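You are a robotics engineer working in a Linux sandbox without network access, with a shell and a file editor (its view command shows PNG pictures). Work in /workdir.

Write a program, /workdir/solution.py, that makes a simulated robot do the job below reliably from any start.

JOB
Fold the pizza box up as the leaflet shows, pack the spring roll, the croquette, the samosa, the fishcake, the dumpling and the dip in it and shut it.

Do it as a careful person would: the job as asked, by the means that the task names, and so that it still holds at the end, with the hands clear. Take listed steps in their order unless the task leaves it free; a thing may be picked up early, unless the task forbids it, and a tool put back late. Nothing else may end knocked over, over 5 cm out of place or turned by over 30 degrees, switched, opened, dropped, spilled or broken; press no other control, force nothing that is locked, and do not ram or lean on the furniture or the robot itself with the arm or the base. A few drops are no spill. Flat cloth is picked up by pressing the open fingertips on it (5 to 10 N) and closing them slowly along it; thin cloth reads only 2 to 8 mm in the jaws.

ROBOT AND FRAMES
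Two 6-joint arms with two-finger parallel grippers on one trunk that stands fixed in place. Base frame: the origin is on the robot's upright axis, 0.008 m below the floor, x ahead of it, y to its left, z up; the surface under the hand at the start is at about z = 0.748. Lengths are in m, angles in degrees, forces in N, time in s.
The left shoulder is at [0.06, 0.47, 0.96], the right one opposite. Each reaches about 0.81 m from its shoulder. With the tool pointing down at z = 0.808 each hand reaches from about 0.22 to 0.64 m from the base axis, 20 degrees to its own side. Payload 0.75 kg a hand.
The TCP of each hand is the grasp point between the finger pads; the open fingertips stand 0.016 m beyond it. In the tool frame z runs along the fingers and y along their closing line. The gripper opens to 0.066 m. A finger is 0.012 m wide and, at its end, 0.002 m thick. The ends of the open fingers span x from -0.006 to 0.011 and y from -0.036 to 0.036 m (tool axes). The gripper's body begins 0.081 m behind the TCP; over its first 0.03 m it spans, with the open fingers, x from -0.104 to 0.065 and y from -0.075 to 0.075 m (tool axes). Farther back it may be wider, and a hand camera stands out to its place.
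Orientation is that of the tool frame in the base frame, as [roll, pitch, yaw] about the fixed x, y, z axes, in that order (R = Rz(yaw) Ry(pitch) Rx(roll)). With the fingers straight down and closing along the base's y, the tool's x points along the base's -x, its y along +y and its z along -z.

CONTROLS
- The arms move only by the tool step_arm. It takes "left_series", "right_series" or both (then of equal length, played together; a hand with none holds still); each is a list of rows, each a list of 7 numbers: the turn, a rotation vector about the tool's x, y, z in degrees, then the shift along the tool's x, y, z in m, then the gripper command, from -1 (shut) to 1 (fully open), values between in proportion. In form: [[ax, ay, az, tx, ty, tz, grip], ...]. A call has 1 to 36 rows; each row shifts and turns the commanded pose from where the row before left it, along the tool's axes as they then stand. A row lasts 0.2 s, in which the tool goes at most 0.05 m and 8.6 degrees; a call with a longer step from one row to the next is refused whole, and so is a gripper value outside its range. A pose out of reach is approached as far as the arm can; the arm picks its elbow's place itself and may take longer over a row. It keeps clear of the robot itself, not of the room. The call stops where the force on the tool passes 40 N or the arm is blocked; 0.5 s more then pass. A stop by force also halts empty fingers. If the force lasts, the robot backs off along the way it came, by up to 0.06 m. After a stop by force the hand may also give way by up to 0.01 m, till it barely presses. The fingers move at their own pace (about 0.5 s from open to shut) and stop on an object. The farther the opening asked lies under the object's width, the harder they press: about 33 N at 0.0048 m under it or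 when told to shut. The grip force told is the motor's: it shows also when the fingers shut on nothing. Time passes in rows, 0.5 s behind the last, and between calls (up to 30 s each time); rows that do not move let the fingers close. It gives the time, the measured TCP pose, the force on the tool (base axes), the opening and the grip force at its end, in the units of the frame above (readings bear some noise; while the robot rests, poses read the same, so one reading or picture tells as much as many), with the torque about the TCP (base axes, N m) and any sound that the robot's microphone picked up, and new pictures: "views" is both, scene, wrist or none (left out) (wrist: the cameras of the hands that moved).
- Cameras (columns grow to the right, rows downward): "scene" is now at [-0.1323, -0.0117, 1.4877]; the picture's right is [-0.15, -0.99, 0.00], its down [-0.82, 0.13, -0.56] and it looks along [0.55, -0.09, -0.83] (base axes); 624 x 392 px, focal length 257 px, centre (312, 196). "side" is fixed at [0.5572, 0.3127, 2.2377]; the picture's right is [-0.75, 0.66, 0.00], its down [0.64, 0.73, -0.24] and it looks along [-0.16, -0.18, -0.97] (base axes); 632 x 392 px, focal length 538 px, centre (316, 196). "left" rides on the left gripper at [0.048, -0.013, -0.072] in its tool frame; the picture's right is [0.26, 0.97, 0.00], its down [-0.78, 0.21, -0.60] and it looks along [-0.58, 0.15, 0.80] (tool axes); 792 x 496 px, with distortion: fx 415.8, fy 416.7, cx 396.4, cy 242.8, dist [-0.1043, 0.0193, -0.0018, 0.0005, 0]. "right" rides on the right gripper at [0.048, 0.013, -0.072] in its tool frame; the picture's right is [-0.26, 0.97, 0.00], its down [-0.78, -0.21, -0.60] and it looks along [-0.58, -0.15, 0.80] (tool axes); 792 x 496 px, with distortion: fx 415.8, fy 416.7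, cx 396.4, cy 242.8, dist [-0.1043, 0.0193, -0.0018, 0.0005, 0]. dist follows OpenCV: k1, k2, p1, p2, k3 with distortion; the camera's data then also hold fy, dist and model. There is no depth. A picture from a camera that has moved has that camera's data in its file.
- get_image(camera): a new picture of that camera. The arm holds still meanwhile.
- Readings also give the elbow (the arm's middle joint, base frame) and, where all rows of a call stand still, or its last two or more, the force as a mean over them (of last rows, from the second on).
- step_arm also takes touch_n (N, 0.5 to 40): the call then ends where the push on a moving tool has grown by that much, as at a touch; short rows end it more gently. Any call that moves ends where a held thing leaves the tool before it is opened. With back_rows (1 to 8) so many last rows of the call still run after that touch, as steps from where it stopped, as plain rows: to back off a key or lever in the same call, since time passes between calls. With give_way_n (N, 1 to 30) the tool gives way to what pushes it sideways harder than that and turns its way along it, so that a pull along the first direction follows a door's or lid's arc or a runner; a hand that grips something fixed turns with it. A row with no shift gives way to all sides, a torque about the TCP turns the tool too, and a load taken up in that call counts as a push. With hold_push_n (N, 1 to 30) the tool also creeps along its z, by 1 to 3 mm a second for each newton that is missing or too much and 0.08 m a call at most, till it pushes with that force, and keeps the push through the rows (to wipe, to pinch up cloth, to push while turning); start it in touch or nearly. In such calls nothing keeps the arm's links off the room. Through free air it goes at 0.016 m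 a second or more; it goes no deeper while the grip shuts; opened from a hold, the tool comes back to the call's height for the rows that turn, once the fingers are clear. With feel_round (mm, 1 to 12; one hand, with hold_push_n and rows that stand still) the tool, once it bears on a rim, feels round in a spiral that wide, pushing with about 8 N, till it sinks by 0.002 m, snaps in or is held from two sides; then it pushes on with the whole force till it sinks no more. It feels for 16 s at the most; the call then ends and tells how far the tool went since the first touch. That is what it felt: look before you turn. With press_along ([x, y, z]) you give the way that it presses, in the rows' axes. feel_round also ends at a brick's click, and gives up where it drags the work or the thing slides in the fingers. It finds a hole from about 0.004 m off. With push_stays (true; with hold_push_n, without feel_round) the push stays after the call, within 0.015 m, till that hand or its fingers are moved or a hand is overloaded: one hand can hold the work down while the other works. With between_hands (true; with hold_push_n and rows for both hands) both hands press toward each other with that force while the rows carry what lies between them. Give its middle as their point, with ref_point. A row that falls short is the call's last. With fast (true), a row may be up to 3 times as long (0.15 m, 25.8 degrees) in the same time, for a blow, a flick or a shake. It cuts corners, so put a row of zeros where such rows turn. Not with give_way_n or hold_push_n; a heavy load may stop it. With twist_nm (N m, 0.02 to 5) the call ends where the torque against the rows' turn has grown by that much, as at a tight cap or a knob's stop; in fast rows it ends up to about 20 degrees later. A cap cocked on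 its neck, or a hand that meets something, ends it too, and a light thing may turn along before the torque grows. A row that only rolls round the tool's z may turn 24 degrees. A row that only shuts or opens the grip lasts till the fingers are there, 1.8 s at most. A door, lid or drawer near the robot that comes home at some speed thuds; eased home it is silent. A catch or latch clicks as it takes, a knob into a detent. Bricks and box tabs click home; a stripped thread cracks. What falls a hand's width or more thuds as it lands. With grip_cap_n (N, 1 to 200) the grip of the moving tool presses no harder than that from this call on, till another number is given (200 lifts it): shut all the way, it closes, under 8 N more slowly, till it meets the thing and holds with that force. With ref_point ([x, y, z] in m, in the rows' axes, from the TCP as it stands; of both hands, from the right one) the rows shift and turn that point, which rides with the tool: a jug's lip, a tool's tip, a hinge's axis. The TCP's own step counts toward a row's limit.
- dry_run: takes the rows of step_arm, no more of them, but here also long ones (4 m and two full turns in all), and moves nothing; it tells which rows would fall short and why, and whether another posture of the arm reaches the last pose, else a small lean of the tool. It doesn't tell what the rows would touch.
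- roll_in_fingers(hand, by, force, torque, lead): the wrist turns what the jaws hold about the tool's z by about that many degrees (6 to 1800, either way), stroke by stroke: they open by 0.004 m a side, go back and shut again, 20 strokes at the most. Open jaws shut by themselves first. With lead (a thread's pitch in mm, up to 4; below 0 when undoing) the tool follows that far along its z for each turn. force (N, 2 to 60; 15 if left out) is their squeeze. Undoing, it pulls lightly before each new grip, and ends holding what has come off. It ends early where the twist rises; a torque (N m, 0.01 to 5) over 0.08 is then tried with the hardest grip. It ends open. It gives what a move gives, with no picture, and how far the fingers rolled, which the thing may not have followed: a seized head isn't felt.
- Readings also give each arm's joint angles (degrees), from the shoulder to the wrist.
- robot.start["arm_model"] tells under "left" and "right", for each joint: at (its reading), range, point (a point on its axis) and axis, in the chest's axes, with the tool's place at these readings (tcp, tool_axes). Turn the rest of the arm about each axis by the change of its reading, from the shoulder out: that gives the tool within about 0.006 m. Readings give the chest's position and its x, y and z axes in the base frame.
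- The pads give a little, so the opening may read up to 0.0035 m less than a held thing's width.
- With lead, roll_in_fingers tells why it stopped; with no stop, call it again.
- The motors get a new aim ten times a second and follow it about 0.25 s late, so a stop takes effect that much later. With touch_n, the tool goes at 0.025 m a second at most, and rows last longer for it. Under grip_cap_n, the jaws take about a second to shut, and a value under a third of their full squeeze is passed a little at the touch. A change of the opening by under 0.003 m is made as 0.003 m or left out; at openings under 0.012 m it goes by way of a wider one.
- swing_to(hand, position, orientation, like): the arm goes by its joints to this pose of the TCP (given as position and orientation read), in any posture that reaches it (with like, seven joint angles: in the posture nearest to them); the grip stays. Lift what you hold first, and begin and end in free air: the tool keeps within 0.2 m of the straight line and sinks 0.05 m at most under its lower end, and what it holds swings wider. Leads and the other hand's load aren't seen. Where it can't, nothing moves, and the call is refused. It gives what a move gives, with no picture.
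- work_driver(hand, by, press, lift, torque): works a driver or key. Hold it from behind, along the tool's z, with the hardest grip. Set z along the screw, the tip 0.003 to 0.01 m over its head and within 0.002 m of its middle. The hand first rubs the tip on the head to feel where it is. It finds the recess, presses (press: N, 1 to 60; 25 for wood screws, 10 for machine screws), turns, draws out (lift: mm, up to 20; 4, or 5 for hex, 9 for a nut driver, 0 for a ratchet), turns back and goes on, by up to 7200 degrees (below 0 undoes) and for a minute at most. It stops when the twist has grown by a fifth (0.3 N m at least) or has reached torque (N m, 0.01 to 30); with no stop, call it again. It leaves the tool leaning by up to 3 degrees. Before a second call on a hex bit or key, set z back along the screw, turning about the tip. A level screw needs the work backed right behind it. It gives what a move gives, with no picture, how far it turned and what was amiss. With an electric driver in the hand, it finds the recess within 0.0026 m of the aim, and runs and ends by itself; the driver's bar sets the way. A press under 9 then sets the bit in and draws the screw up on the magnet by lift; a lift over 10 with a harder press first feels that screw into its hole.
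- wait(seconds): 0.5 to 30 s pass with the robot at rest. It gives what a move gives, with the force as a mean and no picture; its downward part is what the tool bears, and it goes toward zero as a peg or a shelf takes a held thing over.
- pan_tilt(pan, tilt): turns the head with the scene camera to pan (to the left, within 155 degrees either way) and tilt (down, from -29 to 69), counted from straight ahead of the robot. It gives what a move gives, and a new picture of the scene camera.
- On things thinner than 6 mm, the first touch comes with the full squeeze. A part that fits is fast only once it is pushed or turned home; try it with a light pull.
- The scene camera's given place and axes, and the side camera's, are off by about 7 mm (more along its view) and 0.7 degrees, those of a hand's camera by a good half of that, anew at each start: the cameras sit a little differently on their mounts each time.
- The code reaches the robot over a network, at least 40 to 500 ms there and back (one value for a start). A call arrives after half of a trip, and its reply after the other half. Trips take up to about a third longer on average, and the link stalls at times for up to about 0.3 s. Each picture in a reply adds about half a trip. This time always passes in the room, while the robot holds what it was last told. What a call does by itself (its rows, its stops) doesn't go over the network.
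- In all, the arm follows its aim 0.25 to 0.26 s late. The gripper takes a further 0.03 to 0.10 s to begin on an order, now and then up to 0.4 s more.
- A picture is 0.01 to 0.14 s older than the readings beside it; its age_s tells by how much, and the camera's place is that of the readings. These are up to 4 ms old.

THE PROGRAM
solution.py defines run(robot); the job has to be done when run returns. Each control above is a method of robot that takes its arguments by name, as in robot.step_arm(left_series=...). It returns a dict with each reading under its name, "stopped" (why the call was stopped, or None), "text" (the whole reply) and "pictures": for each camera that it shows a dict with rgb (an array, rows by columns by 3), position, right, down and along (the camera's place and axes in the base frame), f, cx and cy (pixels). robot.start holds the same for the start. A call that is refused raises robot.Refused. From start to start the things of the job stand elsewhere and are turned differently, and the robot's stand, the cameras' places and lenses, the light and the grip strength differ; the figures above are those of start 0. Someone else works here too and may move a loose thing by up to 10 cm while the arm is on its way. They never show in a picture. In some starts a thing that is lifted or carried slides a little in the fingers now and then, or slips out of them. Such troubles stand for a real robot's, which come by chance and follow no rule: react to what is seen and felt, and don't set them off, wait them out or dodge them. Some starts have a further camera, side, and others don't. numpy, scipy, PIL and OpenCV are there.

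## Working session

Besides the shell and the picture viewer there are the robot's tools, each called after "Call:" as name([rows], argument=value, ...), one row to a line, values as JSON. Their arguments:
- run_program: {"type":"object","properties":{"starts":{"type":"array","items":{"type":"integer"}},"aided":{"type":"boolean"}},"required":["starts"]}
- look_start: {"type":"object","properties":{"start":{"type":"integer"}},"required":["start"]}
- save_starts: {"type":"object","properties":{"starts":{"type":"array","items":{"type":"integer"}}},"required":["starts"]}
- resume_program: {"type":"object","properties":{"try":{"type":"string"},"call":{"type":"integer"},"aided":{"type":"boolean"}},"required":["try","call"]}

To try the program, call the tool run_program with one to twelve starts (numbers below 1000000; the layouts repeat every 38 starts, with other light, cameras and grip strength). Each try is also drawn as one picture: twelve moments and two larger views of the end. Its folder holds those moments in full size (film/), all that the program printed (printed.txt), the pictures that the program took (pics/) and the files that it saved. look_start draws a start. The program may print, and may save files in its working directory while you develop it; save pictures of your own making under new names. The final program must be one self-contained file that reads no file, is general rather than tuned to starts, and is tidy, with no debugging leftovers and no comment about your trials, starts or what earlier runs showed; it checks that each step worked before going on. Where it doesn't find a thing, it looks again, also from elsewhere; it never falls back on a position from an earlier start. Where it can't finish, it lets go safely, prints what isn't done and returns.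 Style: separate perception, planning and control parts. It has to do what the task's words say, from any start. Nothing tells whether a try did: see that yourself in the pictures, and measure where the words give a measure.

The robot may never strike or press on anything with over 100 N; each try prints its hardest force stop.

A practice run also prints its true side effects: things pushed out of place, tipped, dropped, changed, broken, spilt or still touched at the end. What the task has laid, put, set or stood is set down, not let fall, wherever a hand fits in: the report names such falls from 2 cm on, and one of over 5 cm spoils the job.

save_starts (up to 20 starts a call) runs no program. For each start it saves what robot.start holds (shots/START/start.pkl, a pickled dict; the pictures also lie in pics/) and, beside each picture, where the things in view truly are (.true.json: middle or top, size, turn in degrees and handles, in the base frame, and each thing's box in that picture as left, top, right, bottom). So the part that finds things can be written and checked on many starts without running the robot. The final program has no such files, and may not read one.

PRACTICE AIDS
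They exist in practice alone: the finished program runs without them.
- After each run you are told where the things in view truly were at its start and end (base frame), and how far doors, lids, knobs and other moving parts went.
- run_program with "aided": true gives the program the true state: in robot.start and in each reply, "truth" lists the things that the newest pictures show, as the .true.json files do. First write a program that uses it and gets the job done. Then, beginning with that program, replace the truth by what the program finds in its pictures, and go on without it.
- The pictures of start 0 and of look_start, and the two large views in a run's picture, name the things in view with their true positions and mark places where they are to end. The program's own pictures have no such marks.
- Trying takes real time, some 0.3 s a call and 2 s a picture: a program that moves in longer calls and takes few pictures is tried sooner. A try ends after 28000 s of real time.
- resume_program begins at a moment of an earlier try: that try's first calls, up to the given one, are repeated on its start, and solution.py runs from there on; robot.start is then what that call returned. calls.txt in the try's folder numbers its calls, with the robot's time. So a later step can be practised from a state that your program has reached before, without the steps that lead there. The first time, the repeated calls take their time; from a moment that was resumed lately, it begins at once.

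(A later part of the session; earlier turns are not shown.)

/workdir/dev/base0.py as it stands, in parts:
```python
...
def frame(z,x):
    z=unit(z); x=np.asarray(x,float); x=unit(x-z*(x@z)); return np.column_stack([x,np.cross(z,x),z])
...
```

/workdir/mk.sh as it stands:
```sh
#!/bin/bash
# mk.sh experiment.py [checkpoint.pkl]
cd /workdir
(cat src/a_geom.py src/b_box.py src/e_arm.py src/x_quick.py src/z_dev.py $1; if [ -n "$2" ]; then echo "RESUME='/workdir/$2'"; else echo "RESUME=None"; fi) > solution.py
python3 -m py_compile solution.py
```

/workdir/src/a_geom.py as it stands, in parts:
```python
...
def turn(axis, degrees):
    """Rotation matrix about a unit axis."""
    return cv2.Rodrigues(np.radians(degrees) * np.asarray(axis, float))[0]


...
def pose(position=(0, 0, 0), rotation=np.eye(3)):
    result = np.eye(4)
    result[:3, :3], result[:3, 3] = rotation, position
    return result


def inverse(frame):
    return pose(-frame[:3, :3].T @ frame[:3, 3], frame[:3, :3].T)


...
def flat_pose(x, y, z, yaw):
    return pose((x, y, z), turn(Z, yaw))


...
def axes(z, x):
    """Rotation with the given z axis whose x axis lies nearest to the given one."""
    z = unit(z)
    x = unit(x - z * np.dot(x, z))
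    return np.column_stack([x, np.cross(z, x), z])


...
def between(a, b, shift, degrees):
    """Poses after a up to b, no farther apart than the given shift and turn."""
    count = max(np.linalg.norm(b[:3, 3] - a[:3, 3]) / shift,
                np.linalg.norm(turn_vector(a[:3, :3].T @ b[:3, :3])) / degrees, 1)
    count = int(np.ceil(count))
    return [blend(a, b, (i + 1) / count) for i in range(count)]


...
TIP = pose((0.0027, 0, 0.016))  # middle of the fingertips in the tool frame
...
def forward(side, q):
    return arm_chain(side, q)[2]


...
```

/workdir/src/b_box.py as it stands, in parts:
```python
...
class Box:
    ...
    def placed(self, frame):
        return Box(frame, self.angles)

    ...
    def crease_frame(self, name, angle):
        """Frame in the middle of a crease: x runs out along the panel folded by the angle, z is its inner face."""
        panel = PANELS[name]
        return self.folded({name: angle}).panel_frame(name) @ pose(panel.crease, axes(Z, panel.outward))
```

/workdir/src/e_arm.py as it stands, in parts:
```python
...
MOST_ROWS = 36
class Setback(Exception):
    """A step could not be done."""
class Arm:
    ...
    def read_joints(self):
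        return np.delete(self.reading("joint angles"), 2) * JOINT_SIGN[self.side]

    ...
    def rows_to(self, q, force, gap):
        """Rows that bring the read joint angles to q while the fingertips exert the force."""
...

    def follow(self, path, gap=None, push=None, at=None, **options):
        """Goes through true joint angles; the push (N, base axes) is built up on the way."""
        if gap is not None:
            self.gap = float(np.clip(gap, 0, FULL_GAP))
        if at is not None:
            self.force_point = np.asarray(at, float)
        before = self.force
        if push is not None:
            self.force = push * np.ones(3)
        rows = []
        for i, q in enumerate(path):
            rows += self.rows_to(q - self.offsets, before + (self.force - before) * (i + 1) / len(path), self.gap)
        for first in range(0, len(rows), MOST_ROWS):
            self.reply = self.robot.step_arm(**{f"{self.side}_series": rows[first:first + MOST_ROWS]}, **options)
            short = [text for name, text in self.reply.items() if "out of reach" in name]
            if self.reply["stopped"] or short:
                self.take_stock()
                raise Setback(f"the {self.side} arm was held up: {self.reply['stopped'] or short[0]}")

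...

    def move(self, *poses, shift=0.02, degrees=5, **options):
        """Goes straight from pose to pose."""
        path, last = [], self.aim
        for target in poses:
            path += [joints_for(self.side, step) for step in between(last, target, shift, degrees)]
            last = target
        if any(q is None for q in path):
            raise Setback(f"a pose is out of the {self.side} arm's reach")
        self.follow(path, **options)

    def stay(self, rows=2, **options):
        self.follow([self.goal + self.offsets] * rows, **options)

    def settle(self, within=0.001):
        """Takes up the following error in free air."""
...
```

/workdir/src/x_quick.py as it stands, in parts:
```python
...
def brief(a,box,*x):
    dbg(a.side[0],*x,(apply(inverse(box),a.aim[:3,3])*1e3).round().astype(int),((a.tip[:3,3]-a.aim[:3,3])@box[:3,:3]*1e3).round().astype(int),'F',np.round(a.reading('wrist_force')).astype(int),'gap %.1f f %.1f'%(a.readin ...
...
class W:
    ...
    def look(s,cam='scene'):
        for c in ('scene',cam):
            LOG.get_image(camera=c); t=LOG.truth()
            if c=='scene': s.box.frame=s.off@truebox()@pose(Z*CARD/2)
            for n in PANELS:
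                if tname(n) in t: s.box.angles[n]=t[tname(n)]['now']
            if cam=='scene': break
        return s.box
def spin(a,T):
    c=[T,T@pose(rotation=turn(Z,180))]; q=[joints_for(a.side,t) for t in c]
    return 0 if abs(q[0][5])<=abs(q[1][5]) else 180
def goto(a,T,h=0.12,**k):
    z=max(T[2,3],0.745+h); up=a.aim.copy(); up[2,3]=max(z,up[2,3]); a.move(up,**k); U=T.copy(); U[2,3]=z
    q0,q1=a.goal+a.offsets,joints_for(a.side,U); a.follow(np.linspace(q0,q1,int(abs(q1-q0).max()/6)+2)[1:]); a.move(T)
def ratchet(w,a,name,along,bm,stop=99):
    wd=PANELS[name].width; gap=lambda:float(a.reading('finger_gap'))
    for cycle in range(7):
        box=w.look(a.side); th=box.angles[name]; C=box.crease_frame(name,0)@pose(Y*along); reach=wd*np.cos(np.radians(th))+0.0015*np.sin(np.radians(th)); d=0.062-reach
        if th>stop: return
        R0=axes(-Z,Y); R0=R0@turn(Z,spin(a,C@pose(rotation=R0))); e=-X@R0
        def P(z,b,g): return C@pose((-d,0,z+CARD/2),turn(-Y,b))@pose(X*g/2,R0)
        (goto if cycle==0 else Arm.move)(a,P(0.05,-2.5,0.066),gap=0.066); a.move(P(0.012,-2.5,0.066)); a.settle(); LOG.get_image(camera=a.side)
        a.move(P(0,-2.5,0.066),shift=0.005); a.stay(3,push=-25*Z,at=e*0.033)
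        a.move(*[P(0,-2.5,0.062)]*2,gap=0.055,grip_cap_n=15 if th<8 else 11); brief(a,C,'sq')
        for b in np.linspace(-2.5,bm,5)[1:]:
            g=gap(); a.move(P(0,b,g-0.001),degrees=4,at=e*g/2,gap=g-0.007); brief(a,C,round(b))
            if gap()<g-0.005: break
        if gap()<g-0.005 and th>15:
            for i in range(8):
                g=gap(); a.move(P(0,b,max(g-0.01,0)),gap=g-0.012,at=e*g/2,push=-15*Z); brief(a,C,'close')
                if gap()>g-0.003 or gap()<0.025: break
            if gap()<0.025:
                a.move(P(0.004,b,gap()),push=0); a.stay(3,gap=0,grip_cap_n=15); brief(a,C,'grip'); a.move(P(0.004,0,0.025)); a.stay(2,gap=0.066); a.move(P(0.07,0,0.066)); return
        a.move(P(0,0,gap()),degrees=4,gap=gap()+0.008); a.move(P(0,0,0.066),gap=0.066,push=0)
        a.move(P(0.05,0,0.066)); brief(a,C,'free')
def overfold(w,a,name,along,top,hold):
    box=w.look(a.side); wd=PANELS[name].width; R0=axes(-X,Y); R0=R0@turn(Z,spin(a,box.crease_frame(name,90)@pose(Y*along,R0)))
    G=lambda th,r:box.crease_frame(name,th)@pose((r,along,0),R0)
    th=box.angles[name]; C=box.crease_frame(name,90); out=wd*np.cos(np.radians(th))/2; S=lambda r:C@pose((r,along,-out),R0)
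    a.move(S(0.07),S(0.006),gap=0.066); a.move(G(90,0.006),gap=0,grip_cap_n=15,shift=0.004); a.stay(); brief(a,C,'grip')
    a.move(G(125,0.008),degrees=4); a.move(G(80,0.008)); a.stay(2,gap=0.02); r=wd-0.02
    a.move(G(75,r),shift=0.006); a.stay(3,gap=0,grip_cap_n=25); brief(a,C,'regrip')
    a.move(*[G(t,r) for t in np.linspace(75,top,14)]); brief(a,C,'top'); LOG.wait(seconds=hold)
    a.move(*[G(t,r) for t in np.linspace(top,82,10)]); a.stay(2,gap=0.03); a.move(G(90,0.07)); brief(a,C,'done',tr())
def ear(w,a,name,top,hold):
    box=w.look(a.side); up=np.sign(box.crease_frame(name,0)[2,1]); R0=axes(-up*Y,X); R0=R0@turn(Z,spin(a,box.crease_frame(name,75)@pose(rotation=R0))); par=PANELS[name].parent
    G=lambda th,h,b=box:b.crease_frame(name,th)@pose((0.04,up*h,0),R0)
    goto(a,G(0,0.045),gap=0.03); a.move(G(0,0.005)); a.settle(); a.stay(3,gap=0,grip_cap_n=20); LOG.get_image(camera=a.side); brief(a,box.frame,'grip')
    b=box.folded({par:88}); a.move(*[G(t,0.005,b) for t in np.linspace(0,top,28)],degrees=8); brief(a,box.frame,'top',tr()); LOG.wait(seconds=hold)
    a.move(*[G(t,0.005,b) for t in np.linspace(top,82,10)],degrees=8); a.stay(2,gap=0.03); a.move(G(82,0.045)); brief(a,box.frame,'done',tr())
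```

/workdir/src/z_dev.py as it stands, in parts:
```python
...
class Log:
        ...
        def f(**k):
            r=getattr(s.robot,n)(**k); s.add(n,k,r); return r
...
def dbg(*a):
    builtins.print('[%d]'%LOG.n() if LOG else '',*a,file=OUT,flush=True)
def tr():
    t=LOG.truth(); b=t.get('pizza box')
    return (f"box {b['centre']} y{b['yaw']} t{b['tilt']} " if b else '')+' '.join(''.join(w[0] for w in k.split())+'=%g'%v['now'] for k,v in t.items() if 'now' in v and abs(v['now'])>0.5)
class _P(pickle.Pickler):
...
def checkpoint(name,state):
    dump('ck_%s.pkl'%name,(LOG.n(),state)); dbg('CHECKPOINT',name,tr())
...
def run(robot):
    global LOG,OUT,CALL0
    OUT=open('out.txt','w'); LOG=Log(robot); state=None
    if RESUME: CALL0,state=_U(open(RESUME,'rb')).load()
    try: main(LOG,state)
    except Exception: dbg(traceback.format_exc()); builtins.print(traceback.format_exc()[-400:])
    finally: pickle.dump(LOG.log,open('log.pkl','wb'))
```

```bash
cd /workdir; cat $(ls -d runs/* | tail -1)/out.txt | sed 's/  */ /g'
```

```text
[37] l sq [20 0 0] [-1 -2 1] F [11 -6 26] gap 63.4 f 13.3 0 
[38] l 7 [20 0 5] [-1 -2 1] F [ 9 -6 25] gap 62.6 f 14.9 0 rs=12.7
[39] l 16 [19 0 10] [-3 -1 0] F [ 8 -6 26] gap 55.4 f 0.0 0 rs=5.2
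[42] l free [22 0 52] [-2 -2 1] F [ 0 -1 -3] gap 65.5 f 0.0 0 rs=4.6
[54] l sq [20 0 0] [0 0 1] F [ 8 -5 28] gap 60.0 f 13.4 0 rs=4.9
[55] l 7 [19 0 5] [2 0 1] F [10 -6 27] gap 59.5 f 15.3 0 rs=16.8
[56] l 16 [17 0 10] [2 0 1] F [11 -6 27] gap 58.6 f 12.8 0 rs=27.7
[57] l 26 [15 0 14] [2 1 1] F [12 -6 22] gap 54.5 f 6.8 0 rs=35.6
[58] l 35 [11 0 17] [4 2 1] F [14 -7 22] gap 49.4 f 7.9 0 rs=41.2
[61] l free [22 0 52] [ 0 1 -1] F [ 0 -1 -4] gap 66.0 f 0.1 0 rs=15.4
[73] l sq [19 0 0] [-1 1 1] F [ 6 -4 30] gap 60.5 f 9.9 0 rs=15.4
[74] l 7 [17 0 5] [0 1 1] F [ 6 -5 29] gap 59.3 f 10.1 0 rs=28
[75] l 16 [16 0 10] [0 1 1] F [ 7 -5 28] gap 57.6 f 8.8 0 rs=40.4
[76] l 26 [13 0 14] [0 1 1] F [ 4 -3 30] gap 55.7 f 10.0 0 rs=52.2
[77] l 35 [10 0 17] [1 1 1] F [ 9 -6 26] gap 52.8 f 8.7 0 rs=63.3
[80] l free [21 0 51] [ 1 2 -3] F [-1 0 -2] gap 65.5 f 0.0 0 rs=21.4
[92] l sq [17 0 0] [1 3 1] F [-1 0 28] gap 56.2 f 2.9 0 rs=21.4
[93] l 7 [14 0 5] [4 3 1] F [ 6 -3 28] gap 54.2 f 8.8 0 rs=33.3
[94] l 16 [12 0 9] [4 3 1] F [ 8 -5 24] gap 52.8 f 9.2 0 rs=45
[95] l 26 [10 0 13] [4 3 1] F [ 8 -5 27] gap 50.6 f 9.2 0 rs=56.9
[96] l 35 [ 7 0 16] [5 4 2] F [10 -5 23] gap 48.0 f 9.6 0 rs=68.1
[99] l free [19 0 52] [2 1 1] F [-1 0 -3] gap 66.0 f 0.1 0 rs=24.2
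[111] l sq [16 0 0] [-1 -2 1] F [ 0 -1 25] gap 59.0 f 9.4 0 rs=24.2
[112] l 7 [14 0 5] [ 1 -2 1] F [ 6 -4 25] gap 57.1 f 9.4 0 rs=37.4
[113] l 16 [12 0 9] [ 0 -1 1] F [ 4 -3 26] gap 54.7 f 9.3 0 rs=50.1
[114] l 26 [10 0 13] [ 2 -1 0] F [ 8 -5 26] gap 50.2 f 8.6 0 rs=62.2
[115] l 35 [ 6 0 16] [ 4 -1 1] F [12 -7 19] gap 45.4 f 8.3 0 rs=73.7
[118] l free [18 0 51] [4 0 6] F [ 6 -4 -1] gap 66.0 f 0.0 0 rs=26.1
[130] l sq [16 0 0] [-2 0 1] F [ 4 -3 28] gap 57.4 f 6.8 0 rs=30.2
[131] l 7 [13 0 5] [-2 0 0] F [ 4 -2 29] gap 51.6 f 4.4 0 rs=48.9
[132] l close [5 0 4] [2 1 1] F [ 7 -3 15] gap 46.1 f 4.8 0 rs=58.2
[133] l close [3 0 4] [2 1 1] F [ 7 -5 15] gap 39.1 f 4.5 0 rs=67
[134] l close [-1 0 3] [2 1 1] F [ 6 -3 15] gap 32.2 f 3.9 0 rs=74.9
[135] l close [-4 0 3] [1 0 1] F [ 3 -2 14] gap 23.0 f 3.3 0 rs=85.2
[137] l grip [-4 0 7] [-2 -1 0] F [ 6 -4 -3] gap 2.6 f 16.7 0 rs=93.1
[145] l grip [ 6 40 0] [ 7 -2 0] F [ 2 -2 3] gap 18.0 f 4.7 0 rs=61.9
[150] l regrip [30 40 -8] [1 1 1] F [-5 2 8] gap 2.9 f 33.3 0 rs=67.6
[151] l top [19 40 25] [ 5 -2 0] F [0 0 9] gap 2.2 f 32.9 0 rs=138.7 rbe=-3.7 rfe=-3.7 lbe=0.6
[155] l done box [0.38, 0.126, 0.745] y-7.0 t0 rs=83 rbe=-1.2 rfe=-1.2 [70 40 0] [2 0 2] F [ 8 -5 -1] gap 29.8 f 0.0 0 rs=83 rbe=-1.2 rfe=-1.2
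[155] CHECKPOINT far box [0.38, 0.126, 0.745] y-7.0 t0 rs=83 rbe=-1.2 rfe=-1.2
[168] NOTE left hand out of reach, approached as far as the arm can row 3 (row 3: the arm would meet the robot's body; short by 0.004 m and 1.0 degrees)
[168] Traceback (most recent call last):
 File "solution.py", line 482, in run
 try: main(LOG,state)
 ~~~~^^^^^^^^^^^
 File "solution.py", line 488, in main
 ratchet(w,L,n,al,bm); overfold(w,L,n,al,143,20); checkpoint(n.split()[0],w)
 ~~~~~~~^^^^^^^^^^^^^
 File "solution.py", line 412, in ratchet
 a.move(P(0,-2.5,0.066),shift=0.005); a.stay(3,push=-25*Z,at=e*0.033)
 ~~~~~~^^^^^^^^^^^^^^^^^^^^^^^^^
 File "solution.py", line 306, in stay
 self.follow([self.goal + self.offsets] * rows, **options)
 ~~~~~~~~~~~^^^^^^^^^^^^^^^^^^^^^^^^^^^^^^^^^^^^^^^^^^^^^^
 File "solution.py", line 287, in follow
 raise Setback(f"the {self.side} arm was held up: {self.reply['stopped'] or short[0]}")
<run_path>.Setback: the left arm was held up: row 3 (row 3: the arm would meet the robot's body; short by 0.004 m and 1.0 degrees)
```

```bash
cd /workdir; python3 - <<'EOF'
s=open('src/x_quick.py').read()
s=s.replace("""        a.move(P(0,0,gap()),degrees=4,gap=gap()+0.008); a.move(P(0,0,0.066),gap=0.066,push=0)
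""","""        a.move(P(0,b,gap()+0.004),gap=gap()+0.004); a.move(P(0,b,0.066),gap=0.066,push=0)
""")
s=s.replace("; brief(a,C,round(b))","").replace("; brief(a,C,'close')","").replace("; brief(a,C,'sq')","").replace("        if gap()<g-0.005 and th>15:","        brief(a,C,round(b))\n        if gap()<g-0.005 and th>15:")
s=s.replace("shift=0.004); a.stay(); brief","shift=0.004); a.stay(5); brief")
s+='''def carry(w,a,name,along,x,y,yaw):
    box=w.look(a.side); R0=axes(-X,Y); R0=R0@turn(Z,spin(a,box.crease_frame(name,90)@pose(Y*along,R0)))
    G=lambda b,r:b.crease_frame(name,87)@pose((r,along,0),R0)
    goto(a,G(box,0.07),gap=0.04); a.move(G(box,0.015)); a.settle(); a.stay(4,gap=0,grip_cap_n=20); new=box.placed(flat_pose(x,y,box.frame[2,3],yaw))
    a.move(*[G(box.placed(f),0.015) for f in between(box.frame,new.frame,0.01,2)]); a.stay(2,gap=0.04); a.move(G(new,0.07)); dbg(tr())
'''
open('src/x_quick.py','w').write(s)
s=open('src/z_dev.py').read()
s=s.replace("except Exception: dbg(traceback.format_exc()); builtins.print(traceback.format_exc()[-400:])","except Exception as e: dbg('EXC',[(f.name,f.lineno) for f in traceback.extract_tb(e.__traceback__)][1:],repr(e))").replace("abs(v['now'])>0.5","abs(v['now'])>1.5")
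open('src/z_dev.py','w').write(s)
EOF
cat > dev/e18.py <<'EOF'
def main(robot,w):
    L=w.arms['left']; carry(w,L,'far side',0.04,0.41,0.14,-4)
    for n,al,bm in(('near side',-0.04,40),):
        ratchet(w,L,n,al,bm); overfold(w,L,n,al,145,20); checkpoint(n.split()[0],w)
    for n in ('near front ear','far front ear','far back ear','near back ear'):
        if n=='far front ear': carry(w,L,'far side',0.04,0.38,0.15,0)
        ear(w,L,n,155,8)
    checkpoint('ears',w)
EOF
./mk.sh dev/e18.py runs/019_start8/ck_far.pkl
cat > out.sh <<'EOF'
#!/bin/bash
cd /workdir; cat $(ls -d runs/* | tail -1)/out.txt | sed 's/  */ /g; s/\[ /[/g'
EOF
chmod +x out.sh
```

```text
(no output)
```

Call:
resume_program(try="019_start8", call=155, aided=true)

```text
start 8: the program ran to its end; ended at 243 s after 32 calls; force stops 0; side effects: pizza box is still touched; picture: runs/020_start8/film.png
truly, at the start (base frame, m): pizza box middle [0.416, 0.12, 0.745], turned -4.0 degrees; spring roll middle [0.392, -0.221, 0.765], turned -85.0 degrees; pizza box inside top [0.416, 0.122, 0.746], turned -4.0 degrees; croquette middle [0.461, -0.26, 0.766], turned -94.0 degrees; samosa middle [0.474, -0.174, 0.763], turned -79.0 degrees; fishcake middle [0.541, -0.264, 0.762], turned -89.0 degrees; dumpling middle [0.554, -0.179, 0.766], turned -97.0 degrees; dip middle [0.625, -0.218, 0.769], turned -74.0 degrees; pizza box left front ear middle [0.28, -0.002, 0.745], turned to -0.0 degrees (shut 90.0, open 0.0); pizza box left side middle [0.289, 0.13, 0.745], turned to 0.0 degrees (shut 90.0, open 0.0); pizza box front wall middle [0.406, -0.012, 0.745], turned to -0.0 degrees (shut 90.0, open 0.0); chopping board middle [0.51, -0.219, 0.748], turned -89.0 degrees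; pizza box wall top middle [0.404, -0.04, 0.745], turned to -0.0 degrees (shut 90.0, open 0.0); pizza box inner wall middle [0.402, -0.069, 0.745], turned to 0.0 degrees (shut 90.0, open 0.0); pizza box left back ear middle [0.3, 0.261, 0.745], turned to 0.0 degrees (shut 90.0, open 0.0); pizza box right front ear middle [0.533, -0.022, 0.745], turned to -0.0 degrees (shut 90.0, open 0.0)
truly, at the end (base frame, m): pizza box middle [0.407, 0.14, 0.745], turned -3.0 degrees; spring roll middle [0.392, -0.221, 0.765], turned -85.0 degrees; pizza box inside top [0.407, 0.141, 0.746], turned -3.0 degrees; croquette middle [0.461, -0.26, 0.766], turned -94.0 degrees; samosa middle [0.474, -0.174, 0.763], turned -79.0 degrees; fishcake middle [0.541, -0.264, 0.762], turned -89.0 degrees; dumpling middle [0.554, -0.179, 0.766], turned -97.0 degrees; dip middle [0.625, -0.218, 0.769], turned -74.0 degrees; pizza box left side middle [0.286, 0.146, 0.762], turned to 42.4 degrees (shut 90.0, open 0.0); pizza box left back ear middle [0.294, 0.278, 0.762], turned to 0.6 degrees (shut 90.0, open 0.0); pizza box back wall middle [0.414, 0.272, 0.745], turned to 0.1 degrees (shut 90.0, open 0.0); pizza box left front ear middle [0.279, 0.014, 0.762], turned to 0.0 degrees (shut 90.0, open 0.0); pizza box front wall middle [0.4, 0.008, 0.745], turned to 0.1 degrees (shut 90.0, open 0.0); pizza box right side middle [0.511, 0.134, 0.77], turned to 84.0 degrees (shut 90.0, open 0.0); pizza box left lid wing middle [0.304, 0.409, 0.745], turned to 0.2 degrees (shut 90.0, open 0.0); pizza box wall top middle [0.398, -0.021, 0.745], turned to -0.0 degrees (shut 90.0, open 0.0)
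truly, parts that move: pizza box left front ear turns from 90 (shut) to 0 (open) degrees: -0 at the start, -0 to -0 on the way, 0 at the end; pizza box left side turns from 90 (shut) to 0 (open) degrees: 0 at the start, 0 to 42.6 on the way, 42.4 at the end; pizza box front wall turns from 90 (shut) to 0 (open) degrees: -0 at the start, -0 to 0.2 on the way, 0.1 at the end; pizza box wall top turns from 90 (shut) to 0 (open) degrees: -0 at the start, -0 to -0 on the way, -0 at the end; pizza box inner wall turns from 90 (shut) to 0 (open) degrees: 0 at the start, 0 to 0 on the way, 0 at the end; pizza box left back ear turns from 90 (shut) to 0 (open) degrees: 0 at the start, 0 to 0.6 on the way, 0.6 at the end; pizza box right front ear turns from 90 (shut) to 0 (open) degrees: -0 at the start, -11.2 to -0 on the way, -1.2 at the end; pizza box left lid wing turns from 90 (shut) to 0 (open) degrees: 0 at the start, 0 to 0.2 on the way, 0.2 at the end
```

```bash
/workdir/out.sh
```

```text
[169] box [0.406, 0.139, 0.745] y-3.0 t0 rs=84.3
[187] STOPPED stopped in row 3 (left hand): the held thing left the tool; the commanded pose is now the measured one
[187] EXC [('main', 494), ('ratchet', 415), ('move', 303), ('follow', 287)] Setback('the left arm was held up: stopped in row 3 (left hand): the held thing left the tool; the commanded pose is now the measured one')
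```

```bash
cd /workdir; python3 - <<'EOF'
s=open('src/e_arm.py').read()
i=s.index("        before = self.force\n"); j=s.index("    def move(")
s=s[:i]+'''        forces = np.linspace(self.force, self.force if push is None else push * np.ones(3), len(path) + 1)[1:]
        steps = list(zip(path, forces))
        while steps:
            rows, sources = [], []
            for i, (q, self.force) in enumerate(steps):
                rows += self.rows_to(q - self.offsets, self.force, self.gap)
                sources += [i] * (len(rows) - len(sources))
                if len(rows) > MOST_ROWS - 4:
                    break
            self.reply = self.robot.step_arm(**{f"{self.side}_series": rows}, **options)
            trouble = [text for name, text in self.reply.items() if "out of reach" in name] or [self.reply["stopped"]]
            if not trouble[0]:
                steps = steps[sources[-1] + 1:]
                continue
            self.take_stock()
            if "left the tool" not in trouble[0] or loaded:
                self.force = np.zeros(3)
                raise Setback(f"the {self.side} arm was held up: {trouble[0]}")
            steps = steps[sources[min(int(re.search(r"row (\\d+)", trouble[0])[1]), len(rows)) - 1]:]

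    def take_stock(self):
        """After a stop the robot commands the pose that it measures."""
        self.goal = self.read_joints()
        self.command = forward(self.side, self.goal) @ inverse(TIP)
        self.trim = np.zeros(6)

'''+s[j:]
s=s.replace("at=None, **options):\n        \"\"\"Goes through","at=None, loaded=False, **options):\n        \"\"\"Goes through")
open('src/e_arm.py','w').write(s)
s=open('src/x_quick.py').read()
s=s.replace("a.move(P(0.05,0,0.066)); brief(a,C,'free')","a.move(P(0.05,0,0.066)); brief(a,C,'free',a.trim.round(1))")
open('src/x_quick.py','w').write(s)
EOF
sed -i '1i import re' src/a_geom.py
./mk.sh dev/e18.py runs/019_start8/ck_far.pkl
```

```text
(no output)
```

Call:
resume_program(try="019_start8", call=155, aided=true)

```text
start 8: the program ran to its end; ended at 241 s after 30 calls; force stops 1, the hardest at 49 N; side effects: pizza box is still touched; picture: runs/021_start8/film.png
truly, at the start (base frame, m): pizza box middle [0.416, 0.12, 0.745], turned -4.0 degrees; spring roll middle [0.392, -0.221, 0.765], turned -85.0 degrees; pizza box inside top [0.416, 0.122, 0.746], turned -4.0 degrees; croquette middle [0.461, -0.26, 0.766], turned -94.0 degrees; samosa middle [0.474, -0.174, 0.763], turned -79.0 degrees; fishcake middle [0.541, -0.264, 0.762], turned -89.0 degrees; dumpling middle [0.554, -0.179, 0.766], turned -97.0 degrees; dip middle [0.625, -0.218, 0.769], turned -74.0 degrees; pizza box left front ear middle [0.28, -0.002, 0.745], turned to -0.0 degrees (shut 90.0, open 0.0); pizza box left side middle [0.289, 0.13, 0.745], turned to 0.0 degrees (shut 90.0, open 0.0); pizza box front wall middle [0.406, -0.012, 0.745], turned to -0.0 degrees (shut 90.0, open 0.0); chopping board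 middle [0.51, -0.219, 0.748], turned -89.0 degrees; pizza box wall top middle [0.404, -0.04, 0.745], turned to -0.0 degrees (shut 90.0, open 0.0); pizza box inner wall middle [0.402, -0.069, 0.745], turned to 0.0 degrees (shut 90.0, open 0.0); pizza box left back ear middle [0.3, 0.261, 0.745], turned to 0.0 degrees (shut 90.0, open 0.0); pizza box right front ear middle [0.533, -0.022, 0.745], turned to -0.0 degrees (shut 90.0, open 0.0)
truly, at the end (base frame, m): pizza box middle [0.409, 0.141, 0.745], turned -3.0 degrees; spring roll middle [0.392, -0.221, 0.765], turned -85.0 degrees; pizza box inside top [0.409, 0.143, 0.746], turned -3.0 degrees; croquette middle [0.461, -0.26, 0.766], turned -94.0 degrees; samosa middle [0.474, -0.174, 0.763], turned -79.0 degrees; fishcake middle [0.541, -0.264, 0.762], turned -89.0 degrees; dumpling middle [0.554, -0.179, 0.766], turned -97.0 degrees; dip middle [0.625, -0.218, 0.769], turned -74.0 degrees; pizza box left side middle [0.283, 0.148, 0.753], turned to 19.0 degrees (shut 90.0, open 0.0); pizza box left back ear middle [0.29, 0.279, 0.753], turned to 0.6 degrees (shut 90.0, open 0.0); pizza box back wall middle [0.416, 0.273, 0.745], turned to 0.0 degrees (shut 90.0, open 0.0); pizza box left front ear middle [0.276, 0.015, 0.753], turned to 0.0 degrees (shut 90.0, open 0.0); pizza box front wall middle [0.402, 0.009, 0.745], turned to 0.0 degrees (shut 90.0, open 0.0); pizza box right side middle [0.513, 0.135, 0.77], turned to 84.1 degrees (shut 90.0, open 0.0); pizza box wall top middle [0.4, -0.02, 0.745], turned to -0.0 degrees (shut 90.0, open 0.0); pizza box left lid wing middle [0.305, 0.41, 0.745], turned to 0.2 degrees (shut 90.0, open 0.0)
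truly, parts that move: pizza box left front ear turns from 90 (shut) to 0 (open) degrees: -0 at the start, -0 to -0 on the way, 0 at the end; pizza box left side turns from 90 (shut) to 0 (open) degrees: 0 at the start, 0 to 45.7 on the way, 19 at the end; pizza box front wall turns from 90 (shut) to 0 (open) degrees: -0 at the start, -0 to 0.1 on the way, 0 at the end; pizza box wall top turns from 90 (shut) to 0 (open) degrees: -0 at the start, -0 to -0 on the way, -0 at the end; pizza box inner wall turns from 90 (shut) to 0 (open) degrees: 0 at the start, 0 to 0 on the way, 0 at the end; pizza box left back ear turns from 90 (shut) to 0 (open) degrees: 0 at the start, 0 to 0.6 on the way, 0.6 at the end; pizza box right front ear turns from 90 (shut) to 0 (open) degrees: -0 at the start, -1.2 to -0 on the way, -1.2 at the end; pizza box right side turns from 90 (shut) to 0 (open) degrees: 83 at the start, 83 to 87.4 on the way, 84.1 at the end
```

```bash
/workdir/out.sh
```

```text
[169] box [0.408, 0.14, 0.745] y-3.0 t0 rs=84.3
[184] l 40 [11 0 19] [4 1 1] F [-7 4 33] gap 50.4 f 7.1 0 ls=45.7 rs=84.1
[185] STOPPED stopped in row 1 (left hand): the force on the tool passed its limit at 49 N (the readings are from after the stop); the commanded pose is now the measured one
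[185] EXC [('main', 502), ('ratchet', 432), ('move', 311), ('follow', 294)] Setback('the left arm was held up: stopped in row 1 (left hand): the force on the tool passed its limit at 49 N (the readings are from after the stop); the commanded pose is now the measured one')
```

```bash
cd /workdir; ls; ls src dev runs | head -100; cat mk.sh out.sh; wc -l src/*
```

```text
__pycache__
dev
mk.sh
mont.py
out.sh
pics
runs
shots
solution.py
src
start0
summ.py
dev:
avg.png
base0.py
cal.pkl
camlib.py
e1.py
e10.py
e11.py
e12.py
e13.py
e14.py
e15.py
e16.py
e17.py
e18.py
e2.py
e3.py
e4.py
e5.py
e6.py
e7.py
e8.py
e9.py
fit0.py
fit1.py
fit2.py
fric.py
geo.py
ident.py
ident2.py
ident3.py
ident4.py
ident5.py
ident6.py
lay.py
tips.py
tips2.py

runs:
003_start0
004_start21
004_start3
004_start8
005_start8
006_start8
007_start8
008_start8
009_start8
010_start8
011_start8
012_start8
013_start8
014_start8
015_start3
015_start8
016_start8
017_start8
018_start8
019_start8
020_start8
021_start8

src:
a_geom.py
b_box.py
e_arm.py
x_quick.py
z_dev.py
#!/bin/bash
# mk.sh experiment.py [checkpoint.pkl]
cd /workdir
(cat src/a_geom.py src/b_box.py src/e_arm.py src/x_quick.py src/z_dev.py $1; if [ -n "$2" ]; then echo "RESUME='/workdir/$2'"; else echo "RESUME=None"; fi) > solution.py
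python3 -m py_compile solution.py
#!/bin/bash
cd /workdir; cat $(ls -d runs/* | tail -1)/out.txt | sed 's/  */ /g; s/\[ /[/g'
  121 src/a_geom.py
   78 src/b_box.py
  125 src/e_arm.py
  129 src/x_quick.py
   45 src/z_dev.py
  498 total
```

```bash
cd /workdir; cat src/a_geom.py src/b_box.py
```

```text
import re
from collections import namedtuple

import cv2
import numpy as np
from scipy.ndimage import map_coordinates
from scipy.optimize import least_squares
from scipy.spatial.transform import Rotation

# ---------------------------------------------------------------------------
# Geometry
# ---------------------------------------------------------------------------

X, Y, Z = np.eye(3)
HANDS = ("left", "right")


def unit(v):
    v = np.asarray(v, float)
    return v / np.maximum(np.linalg.norm(v, axis=-1, keepdims=True), 1e-12)


def turn(axis, degrees):
    """Rotation matrix about a unit axis."""
    return cv2.Rodrigues(np.radians(degrees) * np.asarray(axis, float))[0]


def turn_vector(rotation):
    """Rotation vector of a matrix, in degrees."""
    return Rotation.from_matrix(rotation).as_rotvec(degrees=True)


def pose(position=(0, 0, 0), rotation=np.eye(3)):
    result = np.eye(4)
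    result[:3, :3], result[:3, 3] = rotation, position
    return result


def inverse(frame):
    return pose(-frame[:3, :3].T @ frame[:3, 3], frame[:3, :3].T)


def apply(frame, points):
    return np.asarray(points, float) @ frame[:3, :3].T + frame[:3, 3]


def small_pose(v):
    """Pose from a rotation vector (radians) and a shift."""
    return pose(v[3:6], cv2.Rodrigues(np.array(v[:3], float))[0])


def flat_pose(x, y, z, yaw):
    return pose((x, y, z), turn(Z, yaw))


def yaw_of(frame):
    return np.degrees(np.arctan2(frame[1, 0], frame[0, 0]))


def axes(z, x):
    """Rotation with the given z axis whose x axis lies nearest to the given one."""
    z = unit(z)
    x = unit(x - z * np.dot(x, z))
    return np.column_stack([x, np.cross(z, x), z])


def blend(a, b, share):
    rotation = turn_vector(a[:3, :3].T @ b[:3, :3])
    return pose(a[:3, 3] + share * (b[:3, 3] - a[:3, 3]), a[:3, :3] @ turn(rotation, share))


def between(a, b, shift, degrees):
    """Poses after a up to b, no farther apart than the given shift and turn."""
    count = max(np.linalg.norm(b[:3, 3] - a[:3, 3]) / shift,
                np.linalg.norm(turn_vector(a[:3, :3].T @ b[:3, :3])) / degrees, 1)
    count = int(np.ceil(count))
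    return [blend(a, b, (i + 1) / count) for i in range(count)]


# ---------------------------------------------------------------------------
# Arm model
# ---------------------------------------------------------------------------

SHOULDER = {"left": np.array([0.06, 0.47, 0.96]), "right": np.array([0.06, -0.47, 0.96])}
JOINT_SIGN = {"left": np.array([-1, 1, 1, -1, 1, -1]), "right": np.ones(6)}
JOINT_RANGE = np.array([[-175, 175], [-104, 70], [2, 178], [-175, 175], [-105, 126], [-175, 175]])
UPPER_ARM, FOREARM, WRIST_TO_TCP = np.array([0.0595, 0, 0.3]), 0.3, 0.1997
FULL_GAP = 0.066
TIP = pose((0.0027, 0, 0.016))  # middle of the fingertips in the tool frame


def arm_chain(side, q):
    """Elbow, wrist and fingertip pose at joint angles q (degrees)."""
    waist = turn(Z, q[0])
    elbow = SHOULDER[side] + waist @ turn(Y, q[1]) @ UPPER_ARM
    forearm = waist @ turn(Y, q[1] + q[2])
    wrist = elbow + FOREARM * forearm[:, 2]
    tool = forearm @ turn(Z, q[3]) @ turn(Y, q[4]) @ turn(Z, q[5])
    return elbow, wrist, pose(wrist + WRIST_TO_TCP * tool[:, 2], tool) @ TIP


def forward(side, q):
    return arm_chain(side, q)[2]


def joints_for(side, tip):
    """Elbow-up joint angles for a fingertip pose, or None if it is out of reach."""
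    wrist = apply(tip, -TIP[:3, 3] - WRIST_TO_TCP * Z) - SHOULDER[side]
    upper, crook = np.linalg.norm(UPPER_ARM), np.arctan2(UPPER_ARM[0], UPPER_ARM[2])
    cosine = (wrist @ wrist - upper ** 2 - FOREARM ** 2) / (2 * upper * FOREARM)
    if abs(cosine) > 1:
        return None
    bend = np.arccos(cosine)
    lean = np.arctan2(np.hypot(*wrist[:2]), wrist[2])
    lean -= np.arctan2(FOREARM * np.sin(bend), upper + FOREARM * cosine)
    q = np.degrees([np.arctan2(wrist[1], wrist[0]), lean - crook, bend + crook])
    m = (turn(Z, q[0]) @ turn(Y, q[1] + q[2])).T @ tip[:3, :3]
    hand = [np.arctan2(m[1, 2], m[0, 2]), np.arccos(np.clip(m[2, 2], -1, 1)), np.arctan2(m[2, 1], -m[2, 0])]
    return np.r_[q, np.degrees(hand)]



# ---------------------------------------------------------------------------
# Box model
# ---------------------------------------------------------------------------
# The box frame lies in the middle of the floor panel, half way through the card,
# with y toward the lid. Outlines are given as on the flat blank.

CARD = 0.003
Panel = namedtuple("Panel", "parent crease outward width outline")


def box_panels():
    def mirrored(half):
        return half + [(-x, y) for x, y in reversed(half)]

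    def add(name, parent, crease, outward, outline):
        corners = np.array([(x, y, 0) for x, y in outline])
        if np.cross(corners, np.roll(corners, -1, 0))[:, 2].sum() < 0:
            corners = corners[::-1]
        crease = np.array([*crease, 0])
        panels[name] = Panel(parent, crease, outward, ((corners - crease) @ outward).max(), corners)

    panels = {}
    add("floor", None, (0, 0), X, mirrored([(0.1015, -0.1067), (0.1015, 0.1066)]))
    add("front wall", "floor", (0, -0.1067), -Y, mirrored([(0.103, -0.1067), (0.103, -0.1578)]))
    add("wall top", "front wall", (0, -0.1578), -Y, mirrored([(0.103, -0.1578), (0.0985, -0.1644)]))
    add("inner wall", "wall top", (0, -0.1644), -Y, mirrored([(0.0985, -0.1644), (0.0965, -0.2127)]))
    add("back wall", "floor", (0, 0.1066), Y, mirrored([(0.102, 0.1066), (0.102, 0.158)]))
    add("lid", "back wall", (0, 0.158), Y, mirrored([(0.0965, 0.158), (0.0965, 0.36)]))
    add("lid flap", "lid", (0, 0.36), Y, mirrored([(0.093, 0.36), (0.083, 0.403)]))
    for name, s in ("near", -1), ("far", 1):
        def sided(outline):
            return [(s * x, y) for x, y in outline]

        add(f"{name} side", "floor", (s * 0.1015, 0), s * X,
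            sided([(0.1015, -0.1032), (0.1529, -0.1032), (0.1529, 0.1032), (0.1015, 0.1032)]))
        for end, e, tip in ("front", -1, 0.162), ("back", 1, 0.1605):
            add(f"{name} {end} ear", f"{name} side", (s * 0.1285, e * 0.1032), e * Y,
                sided([(0.1055, e * 0.1032), (0.1515, e * 0.1032), (0.1515, e * (tip - 0.02)),
                       (0.142, e * tip), (0.1055, e * tip)]))
        add(f"{name} wing", "lid", (s * 0.0965, 0.273), s * X,
            sided([(0.0965, 0.163), (0.104, 0.1645), (0.113, 0.1695), (0.122, 0.178), (0.132, 0.193),
                   (0.141, 0.21), (0.141, 0.337), (0.0965, 0.3535)]))
    return panels


PANELS = box_panels()


def fold_axis(name):
    return np.cross(PANELS[name].outward, Z)


class Box:
    """Where the box is and how far each crease is folded (degrees)."""

    def __init__(self, frame, angles=None):
        self.frame = frame
        self.angles = {name: 0.0 for name in PANELS} | (angles or {})

    def folded(self, angles):
        return Box(self.frame, self.angles | angles)

    def placed(self, frame):
        return Box(frame, self.angles)

    def panel_frame(self, name):
        """Takes a panel's points from the flat blank to the base frame."""
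        panel = PANELS[name]
        if panel.parent is None:
            return self.frame
        fold = pose(panel.crease, turn(fold_axis(name), self.angles[name])) @ pose(-panel.crease)
        return self.panel_frame(panel.parent) @ fold

    def crease_frame(self, name, angle):
        """Frame in the middle of a crease: x runs out along the panel folded by the angle, z is its inner face."""
        panel = PANELS[name]
        return self.folded({name: angle}).panel_frame(name) @ pose(panel.crease, axes(Z, panel.outward))
```

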